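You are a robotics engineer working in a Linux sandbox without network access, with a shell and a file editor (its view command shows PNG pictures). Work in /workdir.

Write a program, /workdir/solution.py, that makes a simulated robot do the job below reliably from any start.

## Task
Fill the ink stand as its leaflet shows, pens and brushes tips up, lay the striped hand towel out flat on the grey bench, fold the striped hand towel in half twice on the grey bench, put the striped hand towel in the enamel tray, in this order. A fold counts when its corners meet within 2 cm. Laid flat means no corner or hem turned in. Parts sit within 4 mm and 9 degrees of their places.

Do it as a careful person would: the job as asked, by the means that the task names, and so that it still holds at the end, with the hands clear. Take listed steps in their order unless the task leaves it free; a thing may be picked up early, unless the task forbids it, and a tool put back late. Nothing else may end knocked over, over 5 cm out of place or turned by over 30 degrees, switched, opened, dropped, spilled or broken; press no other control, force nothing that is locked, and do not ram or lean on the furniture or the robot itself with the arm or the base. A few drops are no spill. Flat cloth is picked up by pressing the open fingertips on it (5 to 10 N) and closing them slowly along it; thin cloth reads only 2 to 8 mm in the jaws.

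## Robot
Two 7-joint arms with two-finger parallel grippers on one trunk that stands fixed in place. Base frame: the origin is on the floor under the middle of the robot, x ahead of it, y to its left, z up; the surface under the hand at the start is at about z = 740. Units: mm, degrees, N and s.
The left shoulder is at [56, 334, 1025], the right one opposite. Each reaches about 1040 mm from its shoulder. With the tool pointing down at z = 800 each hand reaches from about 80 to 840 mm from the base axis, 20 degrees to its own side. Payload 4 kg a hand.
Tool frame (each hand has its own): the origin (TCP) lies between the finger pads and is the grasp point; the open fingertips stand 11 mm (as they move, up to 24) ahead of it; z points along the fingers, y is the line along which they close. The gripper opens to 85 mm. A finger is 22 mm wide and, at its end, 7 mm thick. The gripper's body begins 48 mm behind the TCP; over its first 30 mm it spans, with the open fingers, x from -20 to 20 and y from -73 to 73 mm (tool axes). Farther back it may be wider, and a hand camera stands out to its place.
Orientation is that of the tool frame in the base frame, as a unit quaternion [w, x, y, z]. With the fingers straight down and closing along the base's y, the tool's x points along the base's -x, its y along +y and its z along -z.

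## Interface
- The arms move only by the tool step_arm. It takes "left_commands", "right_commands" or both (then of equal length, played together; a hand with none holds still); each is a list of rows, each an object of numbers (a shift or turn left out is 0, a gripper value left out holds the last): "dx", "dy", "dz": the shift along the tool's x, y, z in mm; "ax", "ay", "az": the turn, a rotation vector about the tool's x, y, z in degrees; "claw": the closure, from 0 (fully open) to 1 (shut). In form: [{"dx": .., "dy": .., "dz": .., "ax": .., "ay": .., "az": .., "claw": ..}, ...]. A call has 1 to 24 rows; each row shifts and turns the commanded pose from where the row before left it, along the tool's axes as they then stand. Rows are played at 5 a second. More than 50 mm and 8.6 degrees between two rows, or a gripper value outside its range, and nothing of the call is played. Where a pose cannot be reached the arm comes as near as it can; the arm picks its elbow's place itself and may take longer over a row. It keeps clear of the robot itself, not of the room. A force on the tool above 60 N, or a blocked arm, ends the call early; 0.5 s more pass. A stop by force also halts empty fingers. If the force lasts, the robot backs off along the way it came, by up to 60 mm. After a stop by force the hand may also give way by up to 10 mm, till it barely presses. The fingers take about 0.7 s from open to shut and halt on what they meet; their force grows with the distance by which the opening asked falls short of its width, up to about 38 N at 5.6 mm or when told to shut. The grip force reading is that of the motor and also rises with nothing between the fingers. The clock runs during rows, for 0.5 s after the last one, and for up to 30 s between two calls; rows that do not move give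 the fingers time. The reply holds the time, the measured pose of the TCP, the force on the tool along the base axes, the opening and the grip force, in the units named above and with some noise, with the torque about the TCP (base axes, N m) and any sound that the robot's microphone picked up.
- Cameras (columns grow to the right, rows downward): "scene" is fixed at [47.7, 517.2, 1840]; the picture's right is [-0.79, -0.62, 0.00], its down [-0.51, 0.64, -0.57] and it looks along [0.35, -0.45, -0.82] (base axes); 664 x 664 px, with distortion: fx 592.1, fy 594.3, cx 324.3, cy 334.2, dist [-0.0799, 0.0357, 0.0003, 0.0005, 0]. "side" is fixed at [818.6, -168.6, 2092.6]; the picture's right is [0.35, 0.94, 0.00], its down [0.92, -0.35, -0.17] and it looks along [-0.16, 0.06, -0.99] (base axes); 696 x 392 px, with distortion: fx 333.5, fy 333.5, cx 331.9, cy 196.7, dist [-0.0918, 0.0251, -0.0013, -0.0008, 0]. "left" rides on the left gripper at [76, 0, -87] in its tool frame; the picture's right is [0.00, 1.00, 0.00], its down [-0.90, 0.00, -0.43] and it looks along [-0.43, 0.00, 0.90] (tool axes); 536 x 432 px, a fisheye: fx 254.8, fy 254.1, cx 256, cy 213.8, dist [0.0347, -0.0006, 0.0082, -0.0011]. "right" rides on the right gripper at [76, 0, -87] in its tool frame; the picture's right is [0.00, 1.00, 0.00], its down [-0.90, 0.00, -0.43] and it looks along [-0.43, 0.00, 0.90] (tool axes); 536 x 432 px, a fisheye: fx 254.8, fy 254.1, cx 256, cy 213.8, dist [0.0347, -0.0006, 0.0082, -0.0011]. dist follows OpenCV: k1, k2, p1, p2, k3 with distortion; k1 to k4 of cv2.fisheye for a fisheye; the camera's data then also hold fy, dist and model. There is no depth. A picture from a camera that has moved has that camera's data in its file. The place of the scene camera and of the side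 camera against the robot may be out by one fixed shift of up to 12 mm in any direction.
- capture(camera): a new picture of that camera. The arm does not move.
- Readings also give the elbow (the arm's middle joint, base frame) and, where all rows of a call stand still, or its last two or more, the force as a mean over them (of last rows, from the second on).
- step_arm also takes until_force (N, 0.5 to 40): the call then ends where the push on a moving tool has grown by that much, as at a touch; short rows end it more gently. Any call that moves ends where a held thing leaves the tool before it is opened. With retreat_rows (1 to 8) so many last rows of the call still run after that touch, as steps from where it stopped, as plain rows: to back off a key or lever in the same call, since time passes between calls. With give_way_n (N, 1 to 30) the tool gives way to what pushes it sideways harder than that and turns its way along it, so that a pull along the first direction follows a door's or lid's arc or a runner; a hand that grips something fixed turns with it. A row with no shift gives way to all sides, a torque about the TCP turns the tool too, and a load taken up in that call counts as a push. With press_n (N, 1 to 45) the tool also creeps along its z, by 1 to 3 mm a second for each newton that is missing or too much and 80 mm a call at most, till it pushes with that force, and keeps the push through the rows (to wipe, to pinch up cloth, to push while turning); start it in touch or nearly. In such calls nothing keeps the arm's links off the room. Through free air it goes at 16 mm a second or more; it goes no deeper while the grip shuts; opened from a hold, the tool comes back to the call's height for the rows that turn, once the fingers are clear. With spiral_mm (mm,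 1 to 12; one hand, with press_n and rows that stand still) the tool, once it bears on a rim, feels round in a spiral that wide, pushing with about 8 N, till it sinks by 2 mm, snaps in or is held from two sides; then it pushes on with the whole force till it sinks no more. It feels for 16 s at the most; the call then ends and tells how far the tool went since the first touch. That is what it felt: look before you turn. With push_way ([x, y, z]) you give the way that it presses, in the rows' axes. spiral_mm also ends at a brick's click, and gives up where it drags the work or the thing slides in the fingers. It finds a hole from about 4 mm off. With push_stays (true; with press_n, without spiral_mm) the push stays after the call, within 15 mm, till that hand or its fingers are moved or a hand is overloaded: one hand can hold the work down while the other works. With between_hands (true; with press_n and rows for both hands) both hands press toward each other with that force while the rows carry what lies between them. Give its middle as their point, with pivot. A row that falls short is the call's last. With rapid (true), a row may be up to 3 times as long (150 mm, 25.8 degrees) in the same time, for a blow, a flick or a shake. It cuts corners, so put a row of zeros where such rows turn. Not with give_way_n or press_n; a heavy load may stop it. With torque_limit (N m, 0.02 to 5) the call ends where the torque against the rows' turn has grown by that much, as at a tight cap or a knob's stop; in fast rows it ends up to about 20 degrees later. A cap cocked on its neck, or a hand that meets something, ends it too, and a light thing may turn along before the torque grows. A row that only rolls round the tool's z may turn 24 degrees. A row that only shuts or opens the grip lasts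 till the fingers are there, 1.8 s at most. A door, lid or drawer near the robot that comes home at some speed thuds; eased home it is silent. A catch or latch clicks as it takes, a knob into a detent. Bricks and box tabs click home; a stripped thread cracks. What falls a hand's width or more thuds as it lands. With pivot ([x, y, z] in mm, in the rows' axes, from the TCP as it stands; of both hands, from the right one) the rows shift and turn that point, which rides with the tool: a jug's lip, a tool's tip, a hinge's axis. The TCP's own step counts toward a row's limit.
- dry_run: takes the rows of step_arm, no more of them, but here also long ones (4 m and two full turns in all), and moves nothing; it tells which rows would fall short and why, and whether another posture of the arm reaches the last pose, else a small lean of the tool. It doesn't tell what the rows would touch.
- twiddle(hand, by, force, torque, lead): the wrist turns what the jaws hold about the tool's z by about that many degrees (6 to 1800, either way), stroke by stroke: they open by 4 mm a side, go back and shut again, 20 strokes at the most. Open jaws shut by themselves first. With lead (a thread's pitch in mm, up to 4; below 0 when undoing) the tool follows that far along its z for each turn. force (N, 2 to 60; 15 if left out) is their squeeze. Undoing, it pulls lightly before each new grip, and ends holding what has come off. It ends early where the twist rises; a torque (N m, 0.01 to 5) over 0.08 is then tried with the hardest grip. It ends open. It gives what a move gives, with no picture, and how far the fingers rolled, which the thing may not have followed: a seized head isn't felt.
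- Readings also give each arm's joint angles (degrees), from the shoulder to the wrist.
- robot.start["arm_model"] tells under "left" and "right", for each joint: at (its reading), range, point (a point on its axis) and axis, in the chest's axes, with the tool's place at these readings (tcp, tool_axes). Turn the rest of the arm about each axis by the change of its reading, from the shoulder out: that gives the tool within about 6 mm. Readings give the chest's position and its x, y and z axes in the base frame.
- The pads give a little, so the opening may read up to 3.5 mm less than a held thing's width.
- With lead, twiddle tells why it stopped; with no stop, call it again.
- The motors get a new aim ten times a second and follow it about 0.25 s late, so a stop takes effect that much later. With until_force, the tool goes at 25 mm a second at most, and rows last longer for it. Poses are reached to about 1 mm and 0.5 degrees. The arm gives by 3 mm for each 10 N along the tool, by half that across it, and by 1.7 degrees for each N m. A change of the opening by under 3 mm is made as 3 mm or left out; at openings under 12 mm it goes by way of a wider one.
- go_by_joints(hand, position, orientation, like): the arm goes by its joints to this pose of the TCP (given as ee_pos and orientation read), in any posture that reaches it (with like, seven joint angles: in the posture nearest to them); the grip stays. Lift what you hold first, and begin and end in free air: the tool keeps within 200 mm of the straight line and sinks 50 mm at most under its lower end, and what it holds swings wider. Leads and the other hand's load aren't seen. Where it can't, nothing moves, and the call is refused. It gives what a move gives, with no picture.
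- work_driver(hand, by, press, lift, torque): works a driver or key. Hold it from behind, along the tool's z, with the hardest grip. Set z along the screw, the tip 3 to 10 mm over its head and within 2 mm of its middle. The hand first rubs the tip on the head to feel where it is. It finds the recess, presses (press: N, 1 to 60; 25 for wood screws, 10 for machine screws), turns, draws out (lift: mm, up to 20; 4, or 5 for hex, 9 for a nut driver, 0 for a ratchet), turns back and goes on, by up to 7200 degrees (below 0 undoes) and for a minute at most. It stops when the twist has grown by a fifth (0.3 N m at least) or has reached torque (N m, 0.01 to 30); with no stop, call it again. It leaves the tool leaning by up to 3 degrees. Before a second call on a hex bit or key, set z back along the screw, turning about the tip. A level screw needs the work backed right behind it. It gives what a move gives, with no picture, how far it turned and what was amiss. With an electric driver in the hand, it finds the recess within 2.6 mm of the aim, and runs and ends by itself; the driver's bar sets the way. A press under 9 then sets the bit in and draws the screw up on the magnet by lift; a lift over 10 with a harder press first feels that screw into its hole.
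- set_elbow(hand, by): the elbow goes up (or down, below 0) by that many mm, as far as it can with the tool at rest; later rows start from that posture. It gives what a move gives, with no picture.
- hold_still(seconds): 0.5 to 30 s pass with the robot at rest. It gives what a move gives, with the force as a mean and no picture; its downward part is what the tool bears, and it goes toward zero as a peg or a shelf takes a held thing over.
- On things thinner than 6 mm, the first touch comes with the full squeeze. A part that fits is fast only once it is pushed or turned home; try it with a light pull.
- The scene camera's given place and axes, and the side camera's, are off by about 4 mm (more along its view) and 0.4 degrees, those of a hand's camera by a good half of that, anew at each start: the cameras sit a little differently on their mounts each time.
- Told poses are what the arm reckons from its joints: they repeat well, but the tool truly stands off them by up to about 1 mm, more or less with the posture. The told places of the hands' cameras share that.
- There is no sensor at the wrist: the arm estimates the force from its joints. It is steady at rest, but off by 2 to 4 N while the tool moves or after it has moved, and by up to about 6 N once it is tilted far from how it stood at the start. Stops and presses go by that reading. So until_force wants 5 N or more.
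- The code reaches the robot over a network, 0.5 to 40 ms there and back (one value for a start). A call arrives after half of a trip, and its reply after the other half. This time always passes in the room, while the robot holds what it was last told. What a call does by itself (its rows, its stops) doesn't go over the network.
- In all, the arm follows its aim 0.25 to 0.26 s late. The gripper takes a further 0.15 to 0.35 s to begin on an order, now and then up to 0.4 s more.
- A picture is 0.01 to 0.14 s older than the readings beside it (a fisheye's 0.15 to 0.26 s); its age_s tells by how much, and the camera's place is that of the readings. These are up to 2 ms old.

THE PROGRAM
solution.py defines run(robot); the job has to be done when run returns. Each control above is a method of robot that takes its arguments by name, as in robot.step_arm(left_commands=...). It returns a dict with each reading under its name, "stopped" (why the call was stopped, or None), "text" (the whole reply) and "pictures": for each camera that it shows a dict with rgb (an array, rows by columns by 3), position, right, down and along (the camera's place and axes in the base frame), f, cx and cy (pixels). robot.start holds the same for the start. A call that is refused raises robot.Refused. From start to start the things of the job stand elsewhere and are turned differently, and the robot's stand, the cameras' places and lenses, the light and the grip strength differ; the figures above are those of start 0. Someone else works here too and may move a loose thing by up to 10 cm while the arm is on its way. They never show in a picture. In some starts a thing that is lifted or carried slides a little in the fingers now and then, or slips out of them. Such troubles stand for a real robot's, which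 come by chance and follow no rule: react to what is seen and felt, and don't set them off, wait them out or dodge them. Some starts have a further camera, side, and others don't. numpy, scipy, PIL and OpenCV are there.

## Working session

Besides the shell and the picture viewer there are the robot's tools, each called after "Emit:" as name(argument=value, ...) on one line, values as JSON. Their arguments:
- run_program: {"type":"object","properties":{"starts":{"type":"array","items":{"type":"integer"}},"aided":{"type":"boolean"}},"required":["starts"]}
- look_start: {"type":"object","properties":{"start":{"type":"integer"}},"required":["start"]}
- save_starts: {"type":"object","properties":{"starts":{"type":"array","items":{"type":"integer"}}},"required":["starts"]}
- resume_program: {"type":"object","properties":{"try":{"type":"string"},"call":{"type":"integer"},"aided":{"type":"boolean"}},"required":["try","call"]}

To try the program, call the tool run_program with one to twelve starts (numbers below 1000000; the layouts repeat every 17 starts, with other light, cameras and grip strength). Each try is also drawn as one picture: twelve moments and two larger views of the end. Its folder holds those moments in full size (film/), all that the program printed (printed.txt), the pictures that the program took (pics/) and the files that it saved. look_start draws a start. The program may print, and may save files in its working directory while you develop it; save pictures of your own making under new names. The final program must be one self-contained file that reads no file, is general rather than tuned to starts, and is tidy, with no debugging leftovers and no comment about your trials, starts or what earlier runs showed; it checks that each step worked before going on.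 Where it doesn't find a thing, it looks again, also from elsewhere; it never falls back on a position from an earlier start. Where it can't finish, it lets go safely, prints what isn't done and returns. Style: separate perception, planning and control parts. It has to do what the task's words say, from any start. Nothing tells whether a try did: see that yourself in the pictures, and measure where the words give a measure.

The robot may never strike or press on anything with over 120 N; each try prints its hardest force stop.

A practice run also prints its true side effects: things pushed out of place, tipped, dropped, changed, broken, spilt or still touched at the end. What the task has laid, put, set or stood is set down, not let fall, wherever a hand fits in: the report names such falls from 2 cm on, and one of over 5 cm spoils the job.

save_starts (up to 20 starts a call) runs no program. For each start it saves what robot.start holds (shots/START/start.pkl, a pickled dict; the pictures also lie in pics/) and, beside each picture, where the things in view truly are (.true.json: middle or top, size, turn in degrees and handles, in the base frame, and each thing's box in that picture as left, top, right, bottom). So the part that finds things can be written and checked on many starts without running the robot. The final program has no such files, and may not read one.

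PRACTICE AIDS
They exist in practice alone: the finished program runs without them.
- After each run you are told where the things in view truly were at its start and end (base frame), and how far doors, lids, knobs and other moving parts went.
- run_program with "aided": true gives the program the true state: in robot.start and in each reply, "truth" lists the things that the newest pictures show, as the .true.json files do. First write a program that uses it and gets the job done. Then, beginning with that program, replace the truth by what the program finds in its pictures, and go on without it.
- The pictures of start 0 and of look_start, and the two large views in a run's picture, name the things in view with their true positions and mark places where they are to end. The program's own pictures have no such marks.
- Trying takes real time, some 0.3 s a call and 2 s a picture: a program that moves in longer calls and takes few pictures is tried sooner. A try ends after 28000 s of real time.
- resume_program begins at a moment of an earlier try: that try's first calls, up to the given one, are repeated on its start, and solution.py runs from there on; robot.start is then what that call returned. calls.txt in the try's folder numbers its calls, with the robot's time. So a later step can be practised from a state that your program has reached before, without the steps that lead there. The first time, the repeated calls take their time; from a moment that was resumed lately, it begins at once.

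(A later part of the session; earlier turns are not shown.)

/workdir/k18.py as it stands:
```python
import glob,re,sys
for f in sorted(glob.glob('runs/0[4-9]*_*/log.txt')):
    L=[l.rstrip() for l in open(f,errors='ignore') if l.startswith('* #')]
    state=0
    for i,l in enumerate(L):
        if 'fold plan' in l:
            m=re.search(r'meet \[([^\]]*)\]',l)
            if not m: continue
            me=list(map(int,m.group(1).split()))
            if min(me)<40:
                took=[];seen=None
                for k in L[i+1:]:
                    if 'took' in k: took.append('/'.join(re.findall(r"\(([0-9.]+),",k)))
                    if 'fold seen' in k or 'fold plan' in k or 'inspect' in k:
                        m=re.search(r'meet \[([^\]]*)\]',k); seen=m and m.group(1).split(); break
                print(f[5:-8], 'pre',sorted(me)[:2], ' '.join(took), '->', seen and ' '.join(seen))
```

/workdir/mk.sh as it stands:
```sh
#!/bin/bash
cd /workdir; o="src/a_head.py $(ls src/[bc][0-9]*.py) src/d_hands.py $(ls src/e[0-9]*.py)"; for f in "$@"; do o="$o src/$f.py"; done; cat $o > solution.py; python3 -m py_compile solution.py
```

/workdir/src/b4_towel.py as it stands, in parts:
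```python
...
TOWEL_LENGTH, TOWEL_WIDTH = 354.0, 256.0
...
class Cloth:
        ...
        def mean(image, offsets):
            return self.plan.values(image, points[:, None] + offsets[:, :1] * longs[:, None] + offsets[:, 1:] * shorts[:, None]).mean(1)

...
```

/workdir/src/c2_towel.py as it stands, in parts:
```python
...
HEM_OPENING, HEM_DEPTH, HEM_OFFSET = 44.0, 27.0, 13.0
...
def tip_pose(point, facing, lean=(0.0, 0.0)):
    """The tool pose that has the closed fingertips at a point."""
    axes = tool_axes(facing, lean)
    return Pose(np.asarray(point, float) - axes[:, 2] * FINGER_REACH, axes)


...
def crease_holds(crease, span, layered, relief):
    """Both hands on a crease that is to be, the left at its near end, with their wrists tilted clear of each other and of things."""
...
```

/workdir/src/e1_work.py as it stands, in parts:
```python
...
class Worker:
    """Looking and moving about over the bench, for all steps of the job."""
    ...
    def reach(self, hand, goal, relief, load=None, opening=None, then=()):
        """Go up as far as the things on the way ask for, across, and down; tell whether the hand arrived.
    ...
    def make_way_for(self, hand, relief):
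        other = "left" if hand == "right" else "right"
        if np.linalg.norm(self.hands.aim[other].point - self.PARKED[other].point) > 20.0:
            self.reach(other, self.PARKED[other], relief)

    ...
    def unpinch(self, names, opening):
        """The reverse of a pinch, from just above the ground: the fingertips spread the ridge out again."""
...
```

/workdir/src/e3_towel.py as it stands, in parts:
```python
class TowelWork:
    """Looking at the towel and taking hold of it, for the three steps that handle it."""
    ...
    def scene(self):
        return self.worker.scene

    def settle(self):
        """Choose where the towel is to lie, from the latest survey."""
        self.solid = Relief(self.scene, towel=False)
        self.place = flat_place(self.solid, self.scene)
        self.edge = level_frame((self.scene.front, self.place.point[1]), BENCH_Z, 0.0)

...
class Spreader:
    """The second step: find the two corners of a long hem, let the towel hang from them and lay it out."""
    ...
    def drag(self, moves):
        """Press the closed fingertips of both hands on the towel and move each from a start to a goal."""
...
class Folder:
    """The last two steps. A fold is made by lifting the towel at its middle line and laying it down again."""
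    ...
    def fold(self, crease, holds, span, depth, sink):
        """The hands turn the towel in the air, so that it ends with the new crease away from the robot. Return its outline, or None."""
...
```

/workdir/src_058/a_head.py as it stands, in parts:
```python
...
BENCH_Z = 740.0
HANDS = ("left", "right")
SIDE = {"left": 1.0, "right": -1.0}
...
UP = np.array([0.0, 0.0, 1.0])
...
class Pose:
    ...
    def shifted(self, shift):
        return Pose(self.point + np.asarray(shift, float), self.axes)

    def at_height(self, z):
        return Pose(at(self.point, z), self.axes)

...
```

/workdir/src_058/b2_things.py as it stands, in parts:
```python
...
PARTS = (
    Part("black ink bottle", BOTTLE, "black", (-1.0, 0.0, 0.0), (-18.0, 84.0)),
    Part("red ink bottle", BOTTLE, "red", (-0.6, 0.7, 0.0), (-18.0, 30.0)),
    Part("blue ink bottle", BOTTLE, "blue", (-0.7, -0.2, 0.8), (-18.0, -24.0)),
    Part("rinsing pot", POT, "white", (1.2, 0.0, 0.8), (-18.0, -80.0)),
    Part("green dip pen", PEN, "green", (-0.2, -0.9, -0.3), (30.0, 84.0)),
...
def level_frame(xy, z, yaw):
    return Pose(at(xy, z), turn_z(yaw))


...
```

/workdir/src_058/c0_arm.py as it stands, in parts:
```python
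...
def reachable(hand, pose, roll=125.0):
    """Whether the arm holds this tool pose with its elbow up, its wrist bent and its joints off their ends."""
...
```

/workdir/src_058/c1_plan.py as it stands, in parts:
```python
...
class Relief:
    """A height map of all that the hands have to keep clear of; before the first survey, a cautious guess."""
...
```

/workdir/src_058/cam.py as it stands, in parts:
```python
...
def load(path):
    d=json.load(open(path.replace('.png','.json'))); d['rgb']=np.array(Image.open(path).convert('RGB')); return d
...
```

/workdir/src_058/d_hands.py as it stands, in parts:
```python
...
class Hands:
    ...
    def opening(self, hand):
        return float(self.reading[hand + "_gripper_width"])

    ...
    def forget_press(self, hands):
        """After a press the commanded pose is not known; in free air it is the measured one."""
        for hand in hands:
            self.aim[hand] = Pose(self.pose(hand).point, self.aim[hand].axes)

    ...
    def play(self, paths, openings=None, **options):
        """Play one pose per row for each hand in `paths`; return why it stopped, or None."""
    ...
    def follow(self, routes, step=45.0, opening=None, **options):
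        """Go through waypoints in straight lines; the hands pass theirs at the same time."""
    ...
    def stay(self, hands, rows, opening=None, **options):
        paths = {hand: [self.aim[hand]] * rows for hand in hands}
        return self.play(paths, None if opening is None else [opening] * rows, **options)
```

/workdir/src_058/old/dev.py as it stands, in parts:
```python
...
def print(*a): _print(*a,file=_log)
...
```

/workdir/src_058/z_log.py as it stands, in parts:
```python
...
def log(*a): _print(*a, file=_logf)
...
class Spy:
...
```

```bash
cd /workdir; python3 k18.py | cut -c1-150; cat src/y7.py; grep -ah '^\* TRIAL\|^\* trial' runs/060_start{12,15,29}/log.txt | cut -c1-200 | head -40
```

```text
046_start17 pre [4, 12] 5.1/4.8 -> 13 5 4 19 8 17
046_start24 pre [7, 7] 5.6/2.8 3.2/5.6 4.8/5.2 -> None
049_start51 pre [1, 8] 2.9/4.9 4.9 -> 17 14 5 18 18 19
049_start51 pre [9, 22]  -> None
049_start53 pre [4, 6] 2.8/3.1 3.1/4.5 10.4 -> 27 12 149 117 136 130
049_start54 pre [2, 7]  -> None
049_start55 pre [6, 10] 2.8/3.5 2.8/4.8 11.2 -> 20 22 127 150 139 137
049_start59 pre [4, 6] 3.2/5.1 3.6 4.8 -> 8 2 22 23 24 21
049_start65 pre [2, 7] 3.3/3.3 3.7/3.0 3.0/4.4 11.1 -> 17 75 134 145 130 142
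058_start12 pre [3, 4] 2.4/3.2 -> 3 29 143 116 119 141
058_start15 pre [2, 7] 30.1/31.9 26.0/25.7 -> 229 236 2 10 238 227
058_start29 pre [2, 4] 3.2/4.8 -> 8 3 5 5 5 7
058_start32 pre [8, 14] 2.8/2.5 -> 24 10 169 176 163 181
058_start46 pre [3, 5] 2.4/4.1 -> 5 4 128 130 128 129
058_start62 pre [4, 5] 5.9/3.6 -> 3 14 5 19 18 7
058_start63 pre [2, 5] 5.2/3.1 -> 8 5 3 5 7 8
058_start66 pre [2, 4] 2.5/3.2 -> 6 58 126 175 169 132

LIMIT=440
def corners(): return np.array(SPY.T['striped hand towel']['own_corners'], float)
VARS=dict(A={},B=dict(press=28.),C=dict(first=25.),D=dict(near=4.,tl=7),E=dict(op=76.),F=dict(step=99.),H=dict(tl=14))
def trials(W,work,half,low):
    H=W.hands; names=list(VARS); k0=(START//17*3+START%17)%7; first=True
    for k,dy in enumerate((0,-68,68,0,-68,68,0,-68,68)):
        name=names[(k0+k)%7]; v={**dict(tl=0,tr=7,near=12.,op=50.,press=15.,step=6.1,first=0.),**VARS[name]}
        c0=corners(); mid=c0[:,1].mean()+dy
        def hem(ix): p=c0[ix]; p=p[np.argsort(p[:,1])]; return np.interp(mid,p[:,1],p[:,0])
        top=[i for i in range(4) if i not in low]; lo,hi=hem(low),hem(top); near=min(lo,hi)+v['near']; far=(lo+hi)/2+177-12
        span=far-near; crease=level_frame(((near+far)/2,mid),BENCH_Z,90.)
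        holds=[Hold(h,None,v['op'],np.zeros(2),h=='left',None,t) for h,t in (('left',v['tl']),('right',v['tr']))]
        for h in holds: h.tool=h.pose(crease,0.,span/2,5+0.2*abs(h.tilt))
        tools={h.hand:h.tool for h in holds}
        if first:
            for h in holds[::-1]: W.reach(h.hand,h.tool.shifted(UP*30),Relief(W.scene),opening=v['op'],then=[h.tool])
        else: H.follow({h:[t.shifted(UP*25)] for h,t in tools.items()},opening=v['op'])
        first=False; out=[]
        def say(w):
            c=corners(); g=[np.linalg.norm(c0[i]-c0[j])-np.linalg.norm(c[i]-c[j]) for i,j in (top,low)]
            out.append('%s top %.0f low %.0f w %.1f/%.1f'%(w,*g,H.opening('left'),H.opening('right')))
        def close(names):
            H.follow({h:[tools[h]] for h in names},until_force=10.); H.stay(names,4,press_n=v['press'])
            part=list(np.linspace(v['op'],14,int((v['op']-14)/v['step'])+2)[1:]) if v['step']<50 else []
            for _ in range(3):
                s=H.play({h:[H.aim[h]]*(len(part)+1) for h in names},part+[0.],press_n=v['press'])
                if s is None: break
                out.append('STOP'); part=[w for w in part if w<min(map(H.opening,names))-3]
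        if v['first']:
            close(['right']); H.follow({'right':[H.aim['right'].shifted(UP*v['first'])]}); H.forget_press(['right']); say('r'); close(['left'])
            H.follow({'left':[H.aim['left'].shifted(UP*12)],'right':[H.aim['right'].shifted(UP*(12-v['first']))]})
        else:
            close(list(HANDS)); H.follow({h:[H.aim[h].shifted(UP*12)] for h in tools})
        H.forget_press(tools); say('up')
        log('* T',k,name,'t%d'%SPY.last['t'],'out %.0f'%(hi-lo),'len %d %d'%(np.linalg.norm(c0[top[0]]-c0[top[1]]),np.linalg.norm(c0[low[0]]-c0[low[1]])),' | '.join(out))
        W.unpinch(list(tools),v['op']+4)
def run(robot):
    global SPY
    SPY=robot=Spy(robot); W=robot.worker=Worker(robot)
    try:
        work=TowelWork(W); W.scene.seated=set(PARTS); work.settle()
        flat=Spreader(work).run(); log('* FLAT'); low=sorted(np.argsort(-corners()[:,1])[:2].tolist()); log('* left half',low)
        F=Folder(work); crease,span=level_frame(flat.point+[0,-3.*(START%2),0],BENCH_Z,flat.yaw+90.0),TOWEL_WIDTH-2*HEM_OFFSET
        half=F.fold(crease,crease_holds(crease,span,False,work.solid),span,TOWEL_LENGTH/2,63.0)
        trials(W,work,half,low)
    except Unfinished as e: log('* UNFINISHED',e)
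    except TimeoutError: log('* LIMIT')
    except Exception:
        import traceback; log('* CRASH', traceback.format_exc())
```

```bash
cd /workdir; cat > k23.py <<'E'
import glob,re,sys,pickle,os,numpy as np
np.set_printoptions(precision=0,suppress=True,linewidth=200)
for f in sorted(glob.glob((sys.argv[1] if len(sys.argv)>1 else 'runs/0[4-9]*_*')+'/log.txt')):
    d=os.path.dirname(f); prev=None
    for l in open(f,errors='ignore'):
        if 'fold seen' in l:
            n=int(re.search(r'#(\d+)',l).group(1))
            p=d+'/cap%03d.pkl'%n
            if not os.path.exists(p): continue
            t=[t for t in pickle.load(open(p,'rb'))['truth'] or [] if t['name'].startswith('striped')]
            if not t: continue
            c=np.array(t[0]['own_corners'],float)
            sp=max(np.linalg.norm(c[i]-c[j]) for i in range(4) for j in range(4))
            if sp<60:
                r=c-[*c.mean(0)[:2],740]
                print(d[5:],'#%d'%n,'tray' if 'in tray' in l else 'fold','%.0f'%sp,' '.join(str(q) for q in r), '| pre', prev)
            else: prev=' '.join(str(q) for q in np.array([c[0]-c[1],c[3]-c[2]]))+' y %s'%c[:,1]
E
python3 k23.py; ls runs/058_start62 runs/046_start17 | head -80 | tr '\n' ' '
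```

```text
040_start32 #3 fold 17 [0. 0. 1.] [-4. -4.  2.] [-6.  0.  4.] [10.  4.  5.] | pre None
040_start32 #21 tray 59 [ 31. -10.   5.] [-1. -2.  6.] [-11.  -2.   5.] [-19.  14.  25.] | pre None
041_start32 #3 fold 17 [0. 0. 1.] [-4. -4.  2.] [-6.  0.  4.] [10.  4.  5.] | pre None
041_start32 #32 tray 44 [-27.   9.   5.] [ 6. -3.  5.] [  9. -15.   6.] [11.  8. 27.] | pre None
042_start32 #3 fold 17 [0. 0. 1.] [-4. -4.  2.] [-6.  0.  4.] [10.  4.  5.] | pre None
043_start32 #3 fold 17 [0. 0. 1.] [-4. -4.  2.] [-6.  0.  4.] [10.  4.  5.] | pre None
044_start32 #3 fold 17 [0. 0. 1.] [-4. -4.  2.] [-6.  0.  4.] [10.  4.  5.] | pre None
044_start32 #26 tray 41 [-10.  14.   5.] [-5.  9.  6.] [ 7. -3.  7.] [  8. -21.  15.] | pre None
045_start32 #3 fold 17 [0. 0. 1.] [-4. -4.  2.] [-6.  0.  4.] [10.  4.  5.] | pre None
045_start32 #24 tray 22 [10.  7.  5.] [-3. -2.  5.] [-9. -4.  6.] [ 3. -2.  9.] | pre None
046_start17 #534 fold 19 [-0. -1.  1.] [-4. -3.  3.] [-7.  0.  6.] [12.  4.  6.] | pre [-1.  4.  1.] [ 5. 11.  1.] y [ 105.  101. -158. -147.]
049_start51 #423 fold 19 [0. 8. 2.] [-5.  5.  3.] [-7. -9.  4.] [11. -5.  7.] | pre [1. 1. 1.] [4. 7. 2.] y [  99.   98. -160. -153.]
049_start59 #397 fold 25 [12.  3.  1.] [-10.  -2.   1.] [-12.  -3.   2.] [10.  1.  9.] | pre [4. 2. 2.] [3. 5. 2.] y [  24.   22. -235. -230.]
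055_start59 #20 fold 16 [8. 4. 1.] [-6. -2.  1.] [-7. -0.  3.] [ 4. -2.  9.] | pre None
056_start59 #21 fold 21 [-0. -3.  1.] [-4. -2.  3.] [-8. -0.  4.] [12.  6.  8.] | pre None
058_start29 #100 fold 9 [-0.  2.  8.] [-2. -2.  5.] [-1.  1.  3.] [ 4. -1.  1.] | pre [-1. -2.  4.] [1. 2. 1.] y [-272. -270.  -15.  -13.]
058_start29 #117 tray 14 [-2.  0. 10.] [-5. -2.  7.] [-2.  2.  6.] [ 9. -2.  5.] | pre [-1. -2.  4.] [1. 2. 1.] y [-272. -270.  -15.  -13.]
058_start62 #173 fold 19 [-3. -4.  2.] [ 1. -2.  1.] [9. 8. 7.] [-6. -2.  2.] | pre [ 0. -4. -3.] [-2. -3. -2.] y [  21.   25. -232. -235.]
058_start62 #190 tray 20 [-6. -5.  5.] [ 2. -2.  5.] [10.  7. 12.] [-6.  0.  6.] | pre [ 0. -4. -3.] [-2. -3. -2.] y [  21.   25. -232. -235.]
058_start63 #181 fold 9 [2. 0. 1.] [-1.  1.  2.] [-1.  2.  7.] [ 0. -3.  9.] | pre [1. 1. 2.] [5. 2. 2.] y [ -17.  -18. -274. -272.]
058_start63 #198 tray 12 [ 6.  2. 19.] [-0. -0. 16.] [-2.  2. 19.] [-4. -4. 19.] | pre [1. 1. 2.] [5. 2. 2.] y [ -17.  -18. -274. -272.]
runs/046_start17: calls.txt cap004.pkl cap006.pkl cap010.pkl cap013.pkl cap016.pkl cap019.pkl cap022.pkl cap025.pkl cap028.pkl cap035.pkl cap044.pkl cap047.pkl cap055.pkl cap062.pkl cap065.pkl cap072.pkl cap079.pkl cap082.pkl cap089.pkl cap098.pkl cap101.pkl cap113.pkl cap124.pkl cap127.pkl cap137.pkl cap141.pkl cap149.pkl cap152.pkl cap162.pkl cap166.pkl cap174.pkl cap177.pkl cap189.pkl cap193.pkl cap200.pkl cap204.pkl cap211.pkl cap215.pkl cap228.pkl cap231.pkl cap238.pkl cap242.pkl cap250.pkl cap253.pkl cap264.pkl cap275.pkl cap278.pkl cap287.pkl cap298.pkl cap301.pkl cap310.pkl cap322.pkl cap325.pkl cap334.pkl cap345.pkl cap348.pkl cap357.pkl cap368.pkl cap371.pkl cap381.pkl cap384.pkl cap387.pkl cap391.pkl cap393.pkl cap397.pkl cap401.pkl cap404.pkl cap407.pkl cap410.pkl cap413.pkl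 cap416.pkl cap419.pkl cap422.pkl cap425.pkl cap428.pkl cap431.pkl cap434.pkl cap438.pkl 
```

```bash
cd /workdir; for s in 12 15 29 63 80 83 100 97; do echo "-- $s"; grep -ah '^\* T ' runs/060_start$s/log.txt | cut -c5-120; done
```

```text
-- 12
0 F t247 out 1 len 256 256 up top 37 low 36 w 3.2/3.2
1 H t268 out -4 len 240 254 up top 38 low 26 w 2.4/3.2
2 A t287 out -3 len 223 230 up top 7 low -2 w 2.4/5.6
3 B t306 out -3 len 232 238 up top 36 low 28 w 6.0/2.8
4 C t340 out -5 len 235 254 r top -4 low -2 w 50.0/3.6 | up top 51 low 40 w 4.0/3.2
5 D t360 out -4 len 212 235 up top 23 low 22 w 3.2/5.6
6 E t429 out -3 len 217 235 up top 60 low 52 w 65.6/57.2
-- 15
0 B t217 out -0 len 254 256 up top 37 low 34 w 5.9/2.5
1 C t240 out 0 len 251 255 r top -0 low -0 w 50.5/4.7 | up top 42 low 29 w 2.8/4.0
2 D t262 out -2 len 237 248 STOP | STOP | up top 36 low 38 w 4.3/2.5
3 E t280 out -2 len 225 230 up top 49 low 49 w 11.2/10.5
4 F t299 out -3 len 242 248 up top 36 low 31 w 2.5/4.3
5 H t319 out -1 len 222 229 up top 18 low 15 w 5.9/4.3
6 A t338 out -5 len 222 232 up top 36 low 40 w 4.7/4.3
7 B t387 out -4 len 231 239 up top 32 low 32 w 88.0/88.0
-- 29
0 B t240 out 1 len 256 257 up top 37 low 39 w 2.9/6.1
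1 C t272 out -0 len 255 255 r top -0 low -1 w 49.6/3.2 | up top 44 low 39 w 2.9/3.2
2 D t295 out 2 len 228 230 up top 22 low 21 w 2.9/2.6
3 E t323 out 2 len 239 244 up top 66 low 59 w 4.8/9.3
4 F t346 out -3 len 245 256 up top 45 low 43 w 5.1/3.8
5 H t366 out 3 len 220 233 up top 21 low 25 w 2.6/1.9
6 A t387 out 1 len 222 235 up top 30 low 21 w 3.5/2.9
7 B t408 out -3 len 227 248 up top 43 low 41 w 3.2/2.9
8 C t436 out 1 len 213 221 r top -5 low -5 w 49.9/3.5 | up top 11 low 9 w 3.2/3.5
-- 63
0 A t241 out 1 len 257 258 up top 31 low 29 w 2.3/6.1
1 B t261 out -1 len 252 256 up top 43 low 40 w 10.5/2.3
2 C t295 out 0 len 231 233 r top -17 low -16 w 50.0/6.1 | up top 7 low 8 w 6.3/6.1
3 D t314 out 0 len 241 243 up top 41 low 35 w 2.3/5.7
4 E t336 out -3 len 221 230 up top 41 low 29 w 2.3/3.6
5 F t355 out -2 len 211 217 up top 19 low 14 w 9.7/3.1
6 H t375 out -2 len 214 221 up top 41 low 39 w 6.7/3.1
7 A t394 out -2 len 221 229 up top 18 low 15 w 2.3/2.3
8 B t413 out -0 len 221 231 up top 25 low 20 w 4.4/7.6
-- 80
0 D t224 out -13 len 256 259 up top 36 low 36 w 6.0/2.8
1 E t255 out -20 len 253 257 up top 80 low 73 w 3.5/6.8
2 F t272 out -5 len 211 222 up top 14 low 12 w 3.2/4.0
3 H t292 out -11 len 214 222 up top 37 low 32 w 9.5/3.5
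4 A t311 out -23 len 209 223 up top 26 low -8 w 3.2/3.2
5 B t330 out -3 len 212 235 up top 25 low 22 w 2.8/2.8
6 C t351 out -15 len 210 232 r top -17 low -14 w 50.0/3.2 | up top 9 low 7 w 9.5/3.2
7 D t373 out -25 len 220 248 up top 37 low 31 w 2.5/2.8
8 E t392 out -6 len 221 240 up top 46 low 45 w 4.5/4.0
-- 83
0 H t228 out 1 len 254 259 up top 37 low 31 w 2.3/3.9
1 A t248 out 0 len 244 254 up top 36 low 35 w 12.1/5.1
2 B t265 out -2 len 230 240 STOP | up top 24 low 22 w 3.9/4.7
3 C t285 out -1 len 230 239 r top -9 low -8 w 49.9/3.9 | up top 37 low 28 w 3.9/3.9
4 D t305 out 0 len 234 253 STOP | STOP | up top 37 low 36 w 2.7/3.1
5 E t329 out -4 len 204 207 STOP | up top 28 low 37 w 5.1/7.0
6 F t344 out 1 len 209 202 up top 43 low 33 w 4.3/4.7
7 H t362 out -3 len 214 214 up top 16 low 5 w 3.5/11.3
8 A t393 out -1 len 214 219 up top 17 low 11 w 3.5/3.5
-- 100
0 C t233 out -22 len 252 257 r top -0 low 5 w 50.4/3.6 | up top 33 low 17 w 2.4/3.6
1 D t254 out -26 len 243 257 up top 26 low 3 w 1.9/3.1
2 E t278 out -32 len 229 250 up top 44 low 37 w 2.4/5.5
3 F t293 out -28 len 224 232 up top 59 low 53 w 2.9/3.6
4 H t313 out -28 len 224 223 STOP | up top 33 low 0 w 2.9/3.1
5 A t333 out -31 len 213 223 up top 12 low 8 w 2.4/6.0
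6 B t381 out -29 len 222 230 up top 29 low 33 w 88.0/88.0
-- 97
0 H t298 out 2 len 253 255 up top 48 low 40 w 5.2/4.4
1 A t317 out 1 len 247 254 up top 42 low 44 w 10.4/4.4
2 B t337 out 1 len 227 234 up top 22 low 23 w 6.0/5.2
3 C t363 out -0 len 228 236 r top -11 low -11 w 50.0/6.4 | up top 24 low 22 w 10.4/6.4
4 D t383 out -1 len 228 238 up top 29 low 24 w 8.4/4.8
```

```bash
cd /workdir; cat > src/y8.py <<'E'

LIMIT=470
def corners(): return np.array(SPY.T['striped hand towel']['own_corners'], float)
VARS=dict(A=dict(op=50.,press=15.),B={},C=dict(op=76.,press=10.),D=dict(near=27.),E=dict(op=44.,press=9.,near=14.,sweep=1),F=dict(press=7.),G=dict(side=1),H=dict(op=78.,press=10.,up=4.))
def trials(W,work,half,low):
    H=W.hands; names=list(VARS); order=[12,15,29,63,80,83,97,100,134,151,168,185]; k0=(order.index(START) if START in order else START)*3%8
    top=[i for i in range(4) if i not in low]; L=['left']; fresh=True
    def lens(c): return np.array([np.linalg.norm(c[i]-c[j]) for i,j in (top,low)])
    W.make_way_for('left',Relief(W.scene))
    for k,dy in enumerate((0,-54,54,0,-54,54,0,-54,54,0)):
        name=names[(k0+k)%8]; v={**dict(near=13.,op=64.,press=12.,sweep=0,side=0,up=0.),**VARS[name]}
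        c0=corners(); mid=c0[:,1].mean()+dy
        def hem(ix): p=c0[ix]; p=p[np.argsort(p[:,1])]; return np.interp(mid,p[:,1],p[:,0])
        lo,hi=hem(low),hem(top); near=(lo+hi)/2+v['near']
        tool=tip_pose((near,mid,BENCH_Z+7.),-90. if v['sweep'] else 0.)
        if not reachable('left',tool,130.): tool=tip_pose((near,mid,BENCH_Z+8.),-90. if v['sweep'] else 0.,(7.,0.))
        W.reach('left',tool.shifted(UP*30),work.solid,opening=v['op'],then=[tool]) if fresh else H.follow({'left':[tool.shifted(UP*25)]},opening=v['op'])
        fresh=False; out=[]
        def say(w): out.append('%s %d %d w%.1f'%(w,*(lens(c0)-lens(corners())),H.opening('left')))
        H.follow({'left':[tool]},until_force=10.); H.stay(L,5,press_n=v['press'])
        last=22. if v['up'] else 14.
        part=list(np.linspace(v['op'],last,int((v['op']-last)/6.1)+2)[1:])+([] if v['up'] else [0.])
        shift=np.array([v['op']/2*v['sweep'],v['op']/2*v['side'],0.]); s0=H.aim['left']
        for _ in range(3):
            s=H.play({'left':[s0.shifted(shift*(1-w/v['op'])).at_height(H.aim['left'].point[2]) for w in part]},part,press_n=v['press'])
            if s is None: break
            out.append('STOP'); part=[w for w in part[:-1] if w<H.opening('left')-3]+part[-1:]
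        if v['up']:
            H.follow({'left':[H.aim['left'].at_height(tool.point[2]-1.)]}); H.stay(L,1,opening=0.)
        H.follow({'left':[H.aim['left'].at_height(max(H.aim['left'].point[2]+12,tool.point[2]+9))]}); H.forget_press(L); H.stay(L,2); say('up')
        H.follow({'left':[H.aim['left'].shifted(UP*35)]},step=15.); say('hi')
        H.follow({'left':[H.aim['left'].shifted(-UP*35-shift*v['side'])]},step=15.)
        W.unpinch(L,84.); say('un')
        log('* T',k,name,'t%d'%SPY.last['t'],'out %.0f'%(hi-lo),'len %d %d'%tuple(lens(c0)),' | '.join(out))
        c=corners(); miss=256-lens(c).min()
        if miss>9:
            ends={h:c[np.argsort(-SIDE[h]*c[:,1])[:2]].mean(0)[:2]+[22.,-SIDE[h]*24.] for h in HANDS}
            Spreader(work).drag({h:[e,e+[0,SIDE[h]*(miss/2+5)]] for h,e in ends.items()})
            H.follow({'right':[H.aim['right'].shifted([0,-110.,40.])]})
def run(robot):
    global SPY
    SPY=robot=Spy(robot); W=robot.worker=Worker(robot)
    try:
        work=TowelWork(W); W.scene.seated=set(PARTS); work.settle()
        flat=Spreader(work).run(); log('* FLAT'); low=sorted(np.argsort(-corners()[:,1])[:2].tolist()); log('* left half',low)
        F=Folder(work); crease,span=level_frame(flat.point,BENCH_Z,flat.yaw+90.0),TOWEL_WIDTH-2*HEM_OFFSET
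        half=F.fold(crease,crease_holds(crease,span,False,work.solid),span,TOWEL_LENGTH/2,63.0)
        trials(W,work,half,low)
    except Unfinished as e: log('* UNFINISHED',e)
    except TimeoutError: log('* LIMIT')
    except Exception:
        import traceback; log('* CRASH', traceback.format_exc())
E
cat src/c0_arm.py | sed -n 1,60p; grep -n "def tool_axes" -A14 src/*.py; grep -n "def reachable" -A14 src/c*.py
```

```text
# --------------------------------------------------------------------------------------
# Planning: the arms' paths and postures
# --------------------------------------------------------------------------------------

UPPER_ARM, FOREARM, HAND_LENGTH = 421.0, 314.0, 309.0


def shoulder(hand):
    return np.array([60.0, 335.0 * SIDE[hand], 1025.0])


def wrist_roll(hand, pose):
    """How far the camera is turned from the way the arm points."""
    pointing = heading(pose.point - pose.axes[:, 2] * HAND_LENGTH - shoulder(hand))
    return abs(facing_and_lean(hand, pose.axes)[0] - pointing)


def swivel_axes(hand, span):
    """Across the line from shoulder to wrist: the way up, and the way outward."""
    top = unit(UP - unit(span) * unit(span)[2])
    return np.array([top, SIDE[hand] * np.cross(top, unit(span))])


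def upper_arm(hand, span, swivel):
    """The line from shoulder to elbow, with the elbow swung outward by `swivel`."""
    cos = np.clip((UPPER_ARM ** 2 + span @ span - FOREARM ** 2) / (2 * UPPER_ARM * np.linalg.norm(span)), -1.0, 1.0)
    return UPPER_ARM * (unit(span) * cos + way(swivel) @ swivel_axes(hand, span) * np.sqrt(1.0 - cos ** 2))


def reachable(hand, pose, roll=125.0):
    """Whether the arm holds this tool pose with its elbow up, its wrist bent and its joints off their ends."""
    span = pose.point - pose.axes[:, 2] * HAND_LENGTH - shoulder(hand)
    if not 262.0 < np.linalg.norm(span) < 715.0 or wrist_roll(hand, pose) > roll:
        return False
    for swivel in (20.0, -15.0, 45.0):
        upper = upper_arm(hand, span, swivel)
        hinge = np.cross(span - upper, pose.axes[:, 2])
        if (24.0 < angle_between(span - upper, pose.axes[:, 2]) < 110.0 and angle_between(hinge, np.cross(upper, span)) < 115.0
                and angle_between(hinge, -pose.axes[:, 1]) < 148.0):
            return True
    return False


def line_of(hand, start, end, rows):
    """Tool poses on the way from one to another, with the roll kept inside the wrist's range."""
    first, last = facing_and_lean(hand, start.axes), facing_and_lean(hand, end.axes)
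    poses = []
    for share in np.arange(1, rows + 1) / rows:
        angles = first + (last - first) * share
        poses.append(Pose(start.point + (end.point - start.point) * share, tool_axes(angles[0], angles[1:])))
    return poses


def rows_needed(hand, start, end, step):
    change = facing_and_lean(hand, end.axes) - facing_and_lean(hand, start.axes)
    swing = np.hypot(abs(change[0]) + 0.5 * np.linalg.norm(change[1:]), np.linalg.norm(change[1:]))
    return int(max(1, np.ceil(np.linalg.norm(end.point - start.point) / step), np.ceil(swing / 8.0)))


def path_through(hand, poses, step=45.0):
src/a_head.py:67:def tool_axes(facing, lean=(0.0, 0.0)):
src/a_head.py-68-    """Tool axes with the camera at heading `facing` and the wrist leaning towards `lean`."""
src/a_head.py-69-    return turn([-lean[1], lean[0], 0.0]) @ turn_z(facing) @ np.diag([1.0, -1.0, -1.0])
src/a_head.py-70-
src/a_head.py-71-
src/a_head.py-72-def facing_and_lean(hand, axes):
src/a_head.py-73-    """The inverse of tool_axes, with the facing inside the range of that hand's wrist."""
src/a_head.py-74-    back = -axes[:, 2]
src/a_head.py-75-    lean = unit(back[:2]) * np.degrees(np.arccos(np.clip(back[2], -1.0, 1.0)))
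src/a_head.py-76-    facing = heading(turn([lean[1], -lean[0], 0.0]) @ axes[:, 0])
src/a_head.py-77-    return np.array([wrap(facing, middle=-45.0 * SIDE[hand]), *lean])
src/a_head.py-78-
src/a_head.py-79-
src/a_head.py-80-@dataclass
src/a_head.py-81-class Pose:
src/c0_arm.py:30:def reachable(hand, pose, roll=125.0):
src/c0_arm.py-31-    """Whether the arm holds this tool pose with its elbow up, its wrist bent and its joints off their ends."""
src/c0_arm.py-32-    span = pose.point - pose.axes[:, 2] * HAND_LENGTH - shoulder(hand)
src/c0_arm.py-33-    if not 262.0 < np.linalg.norm(span) < 715.0 or wrist_roll(hand, pose) > roll:
src/c0_arm.py-34-        return False
src/c0_arm.py-35-    for swivel in (20.0, -15.0, 45.0):
src/c0_arm.py-36-        upper = upper_arm(hand, span, swivel)
src/c0_arm.py-37-        hinge = np.cross(span - upper, pose.axes[:, 2])
src/c0_arm.py-38-        if (24.0 < angle_between(span - upper, pose.axes[:, 2]) < 110.0 and angle_between(hinge, np.cross(upper, span)) < 115.0
src/c0_arm.py-39-                and angle_between(hinge, -pose.axes[:, 1]) < 148.0):
src/c0_arm.py-40-            return True
src/c0_arm.py-41-    return False
src/c0_arm.py-42-
src/c0_arm.py-43-
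src/c0_arm.py-44-def line_of(hand, start, end, rows):
```

```bash
cd /workdir; ./mk.sh z_log y8; python3 k11.py
```

```text
unused defs []
unused consts []
odd attrs ['_getframe', 'basename', 'co_name', 'f_code', 'f_locals', 'findall', 'format_exc', 'fun', 'getcwd', 'go_by_joints', 'hold_still', 'path', 'time', 'x']
```

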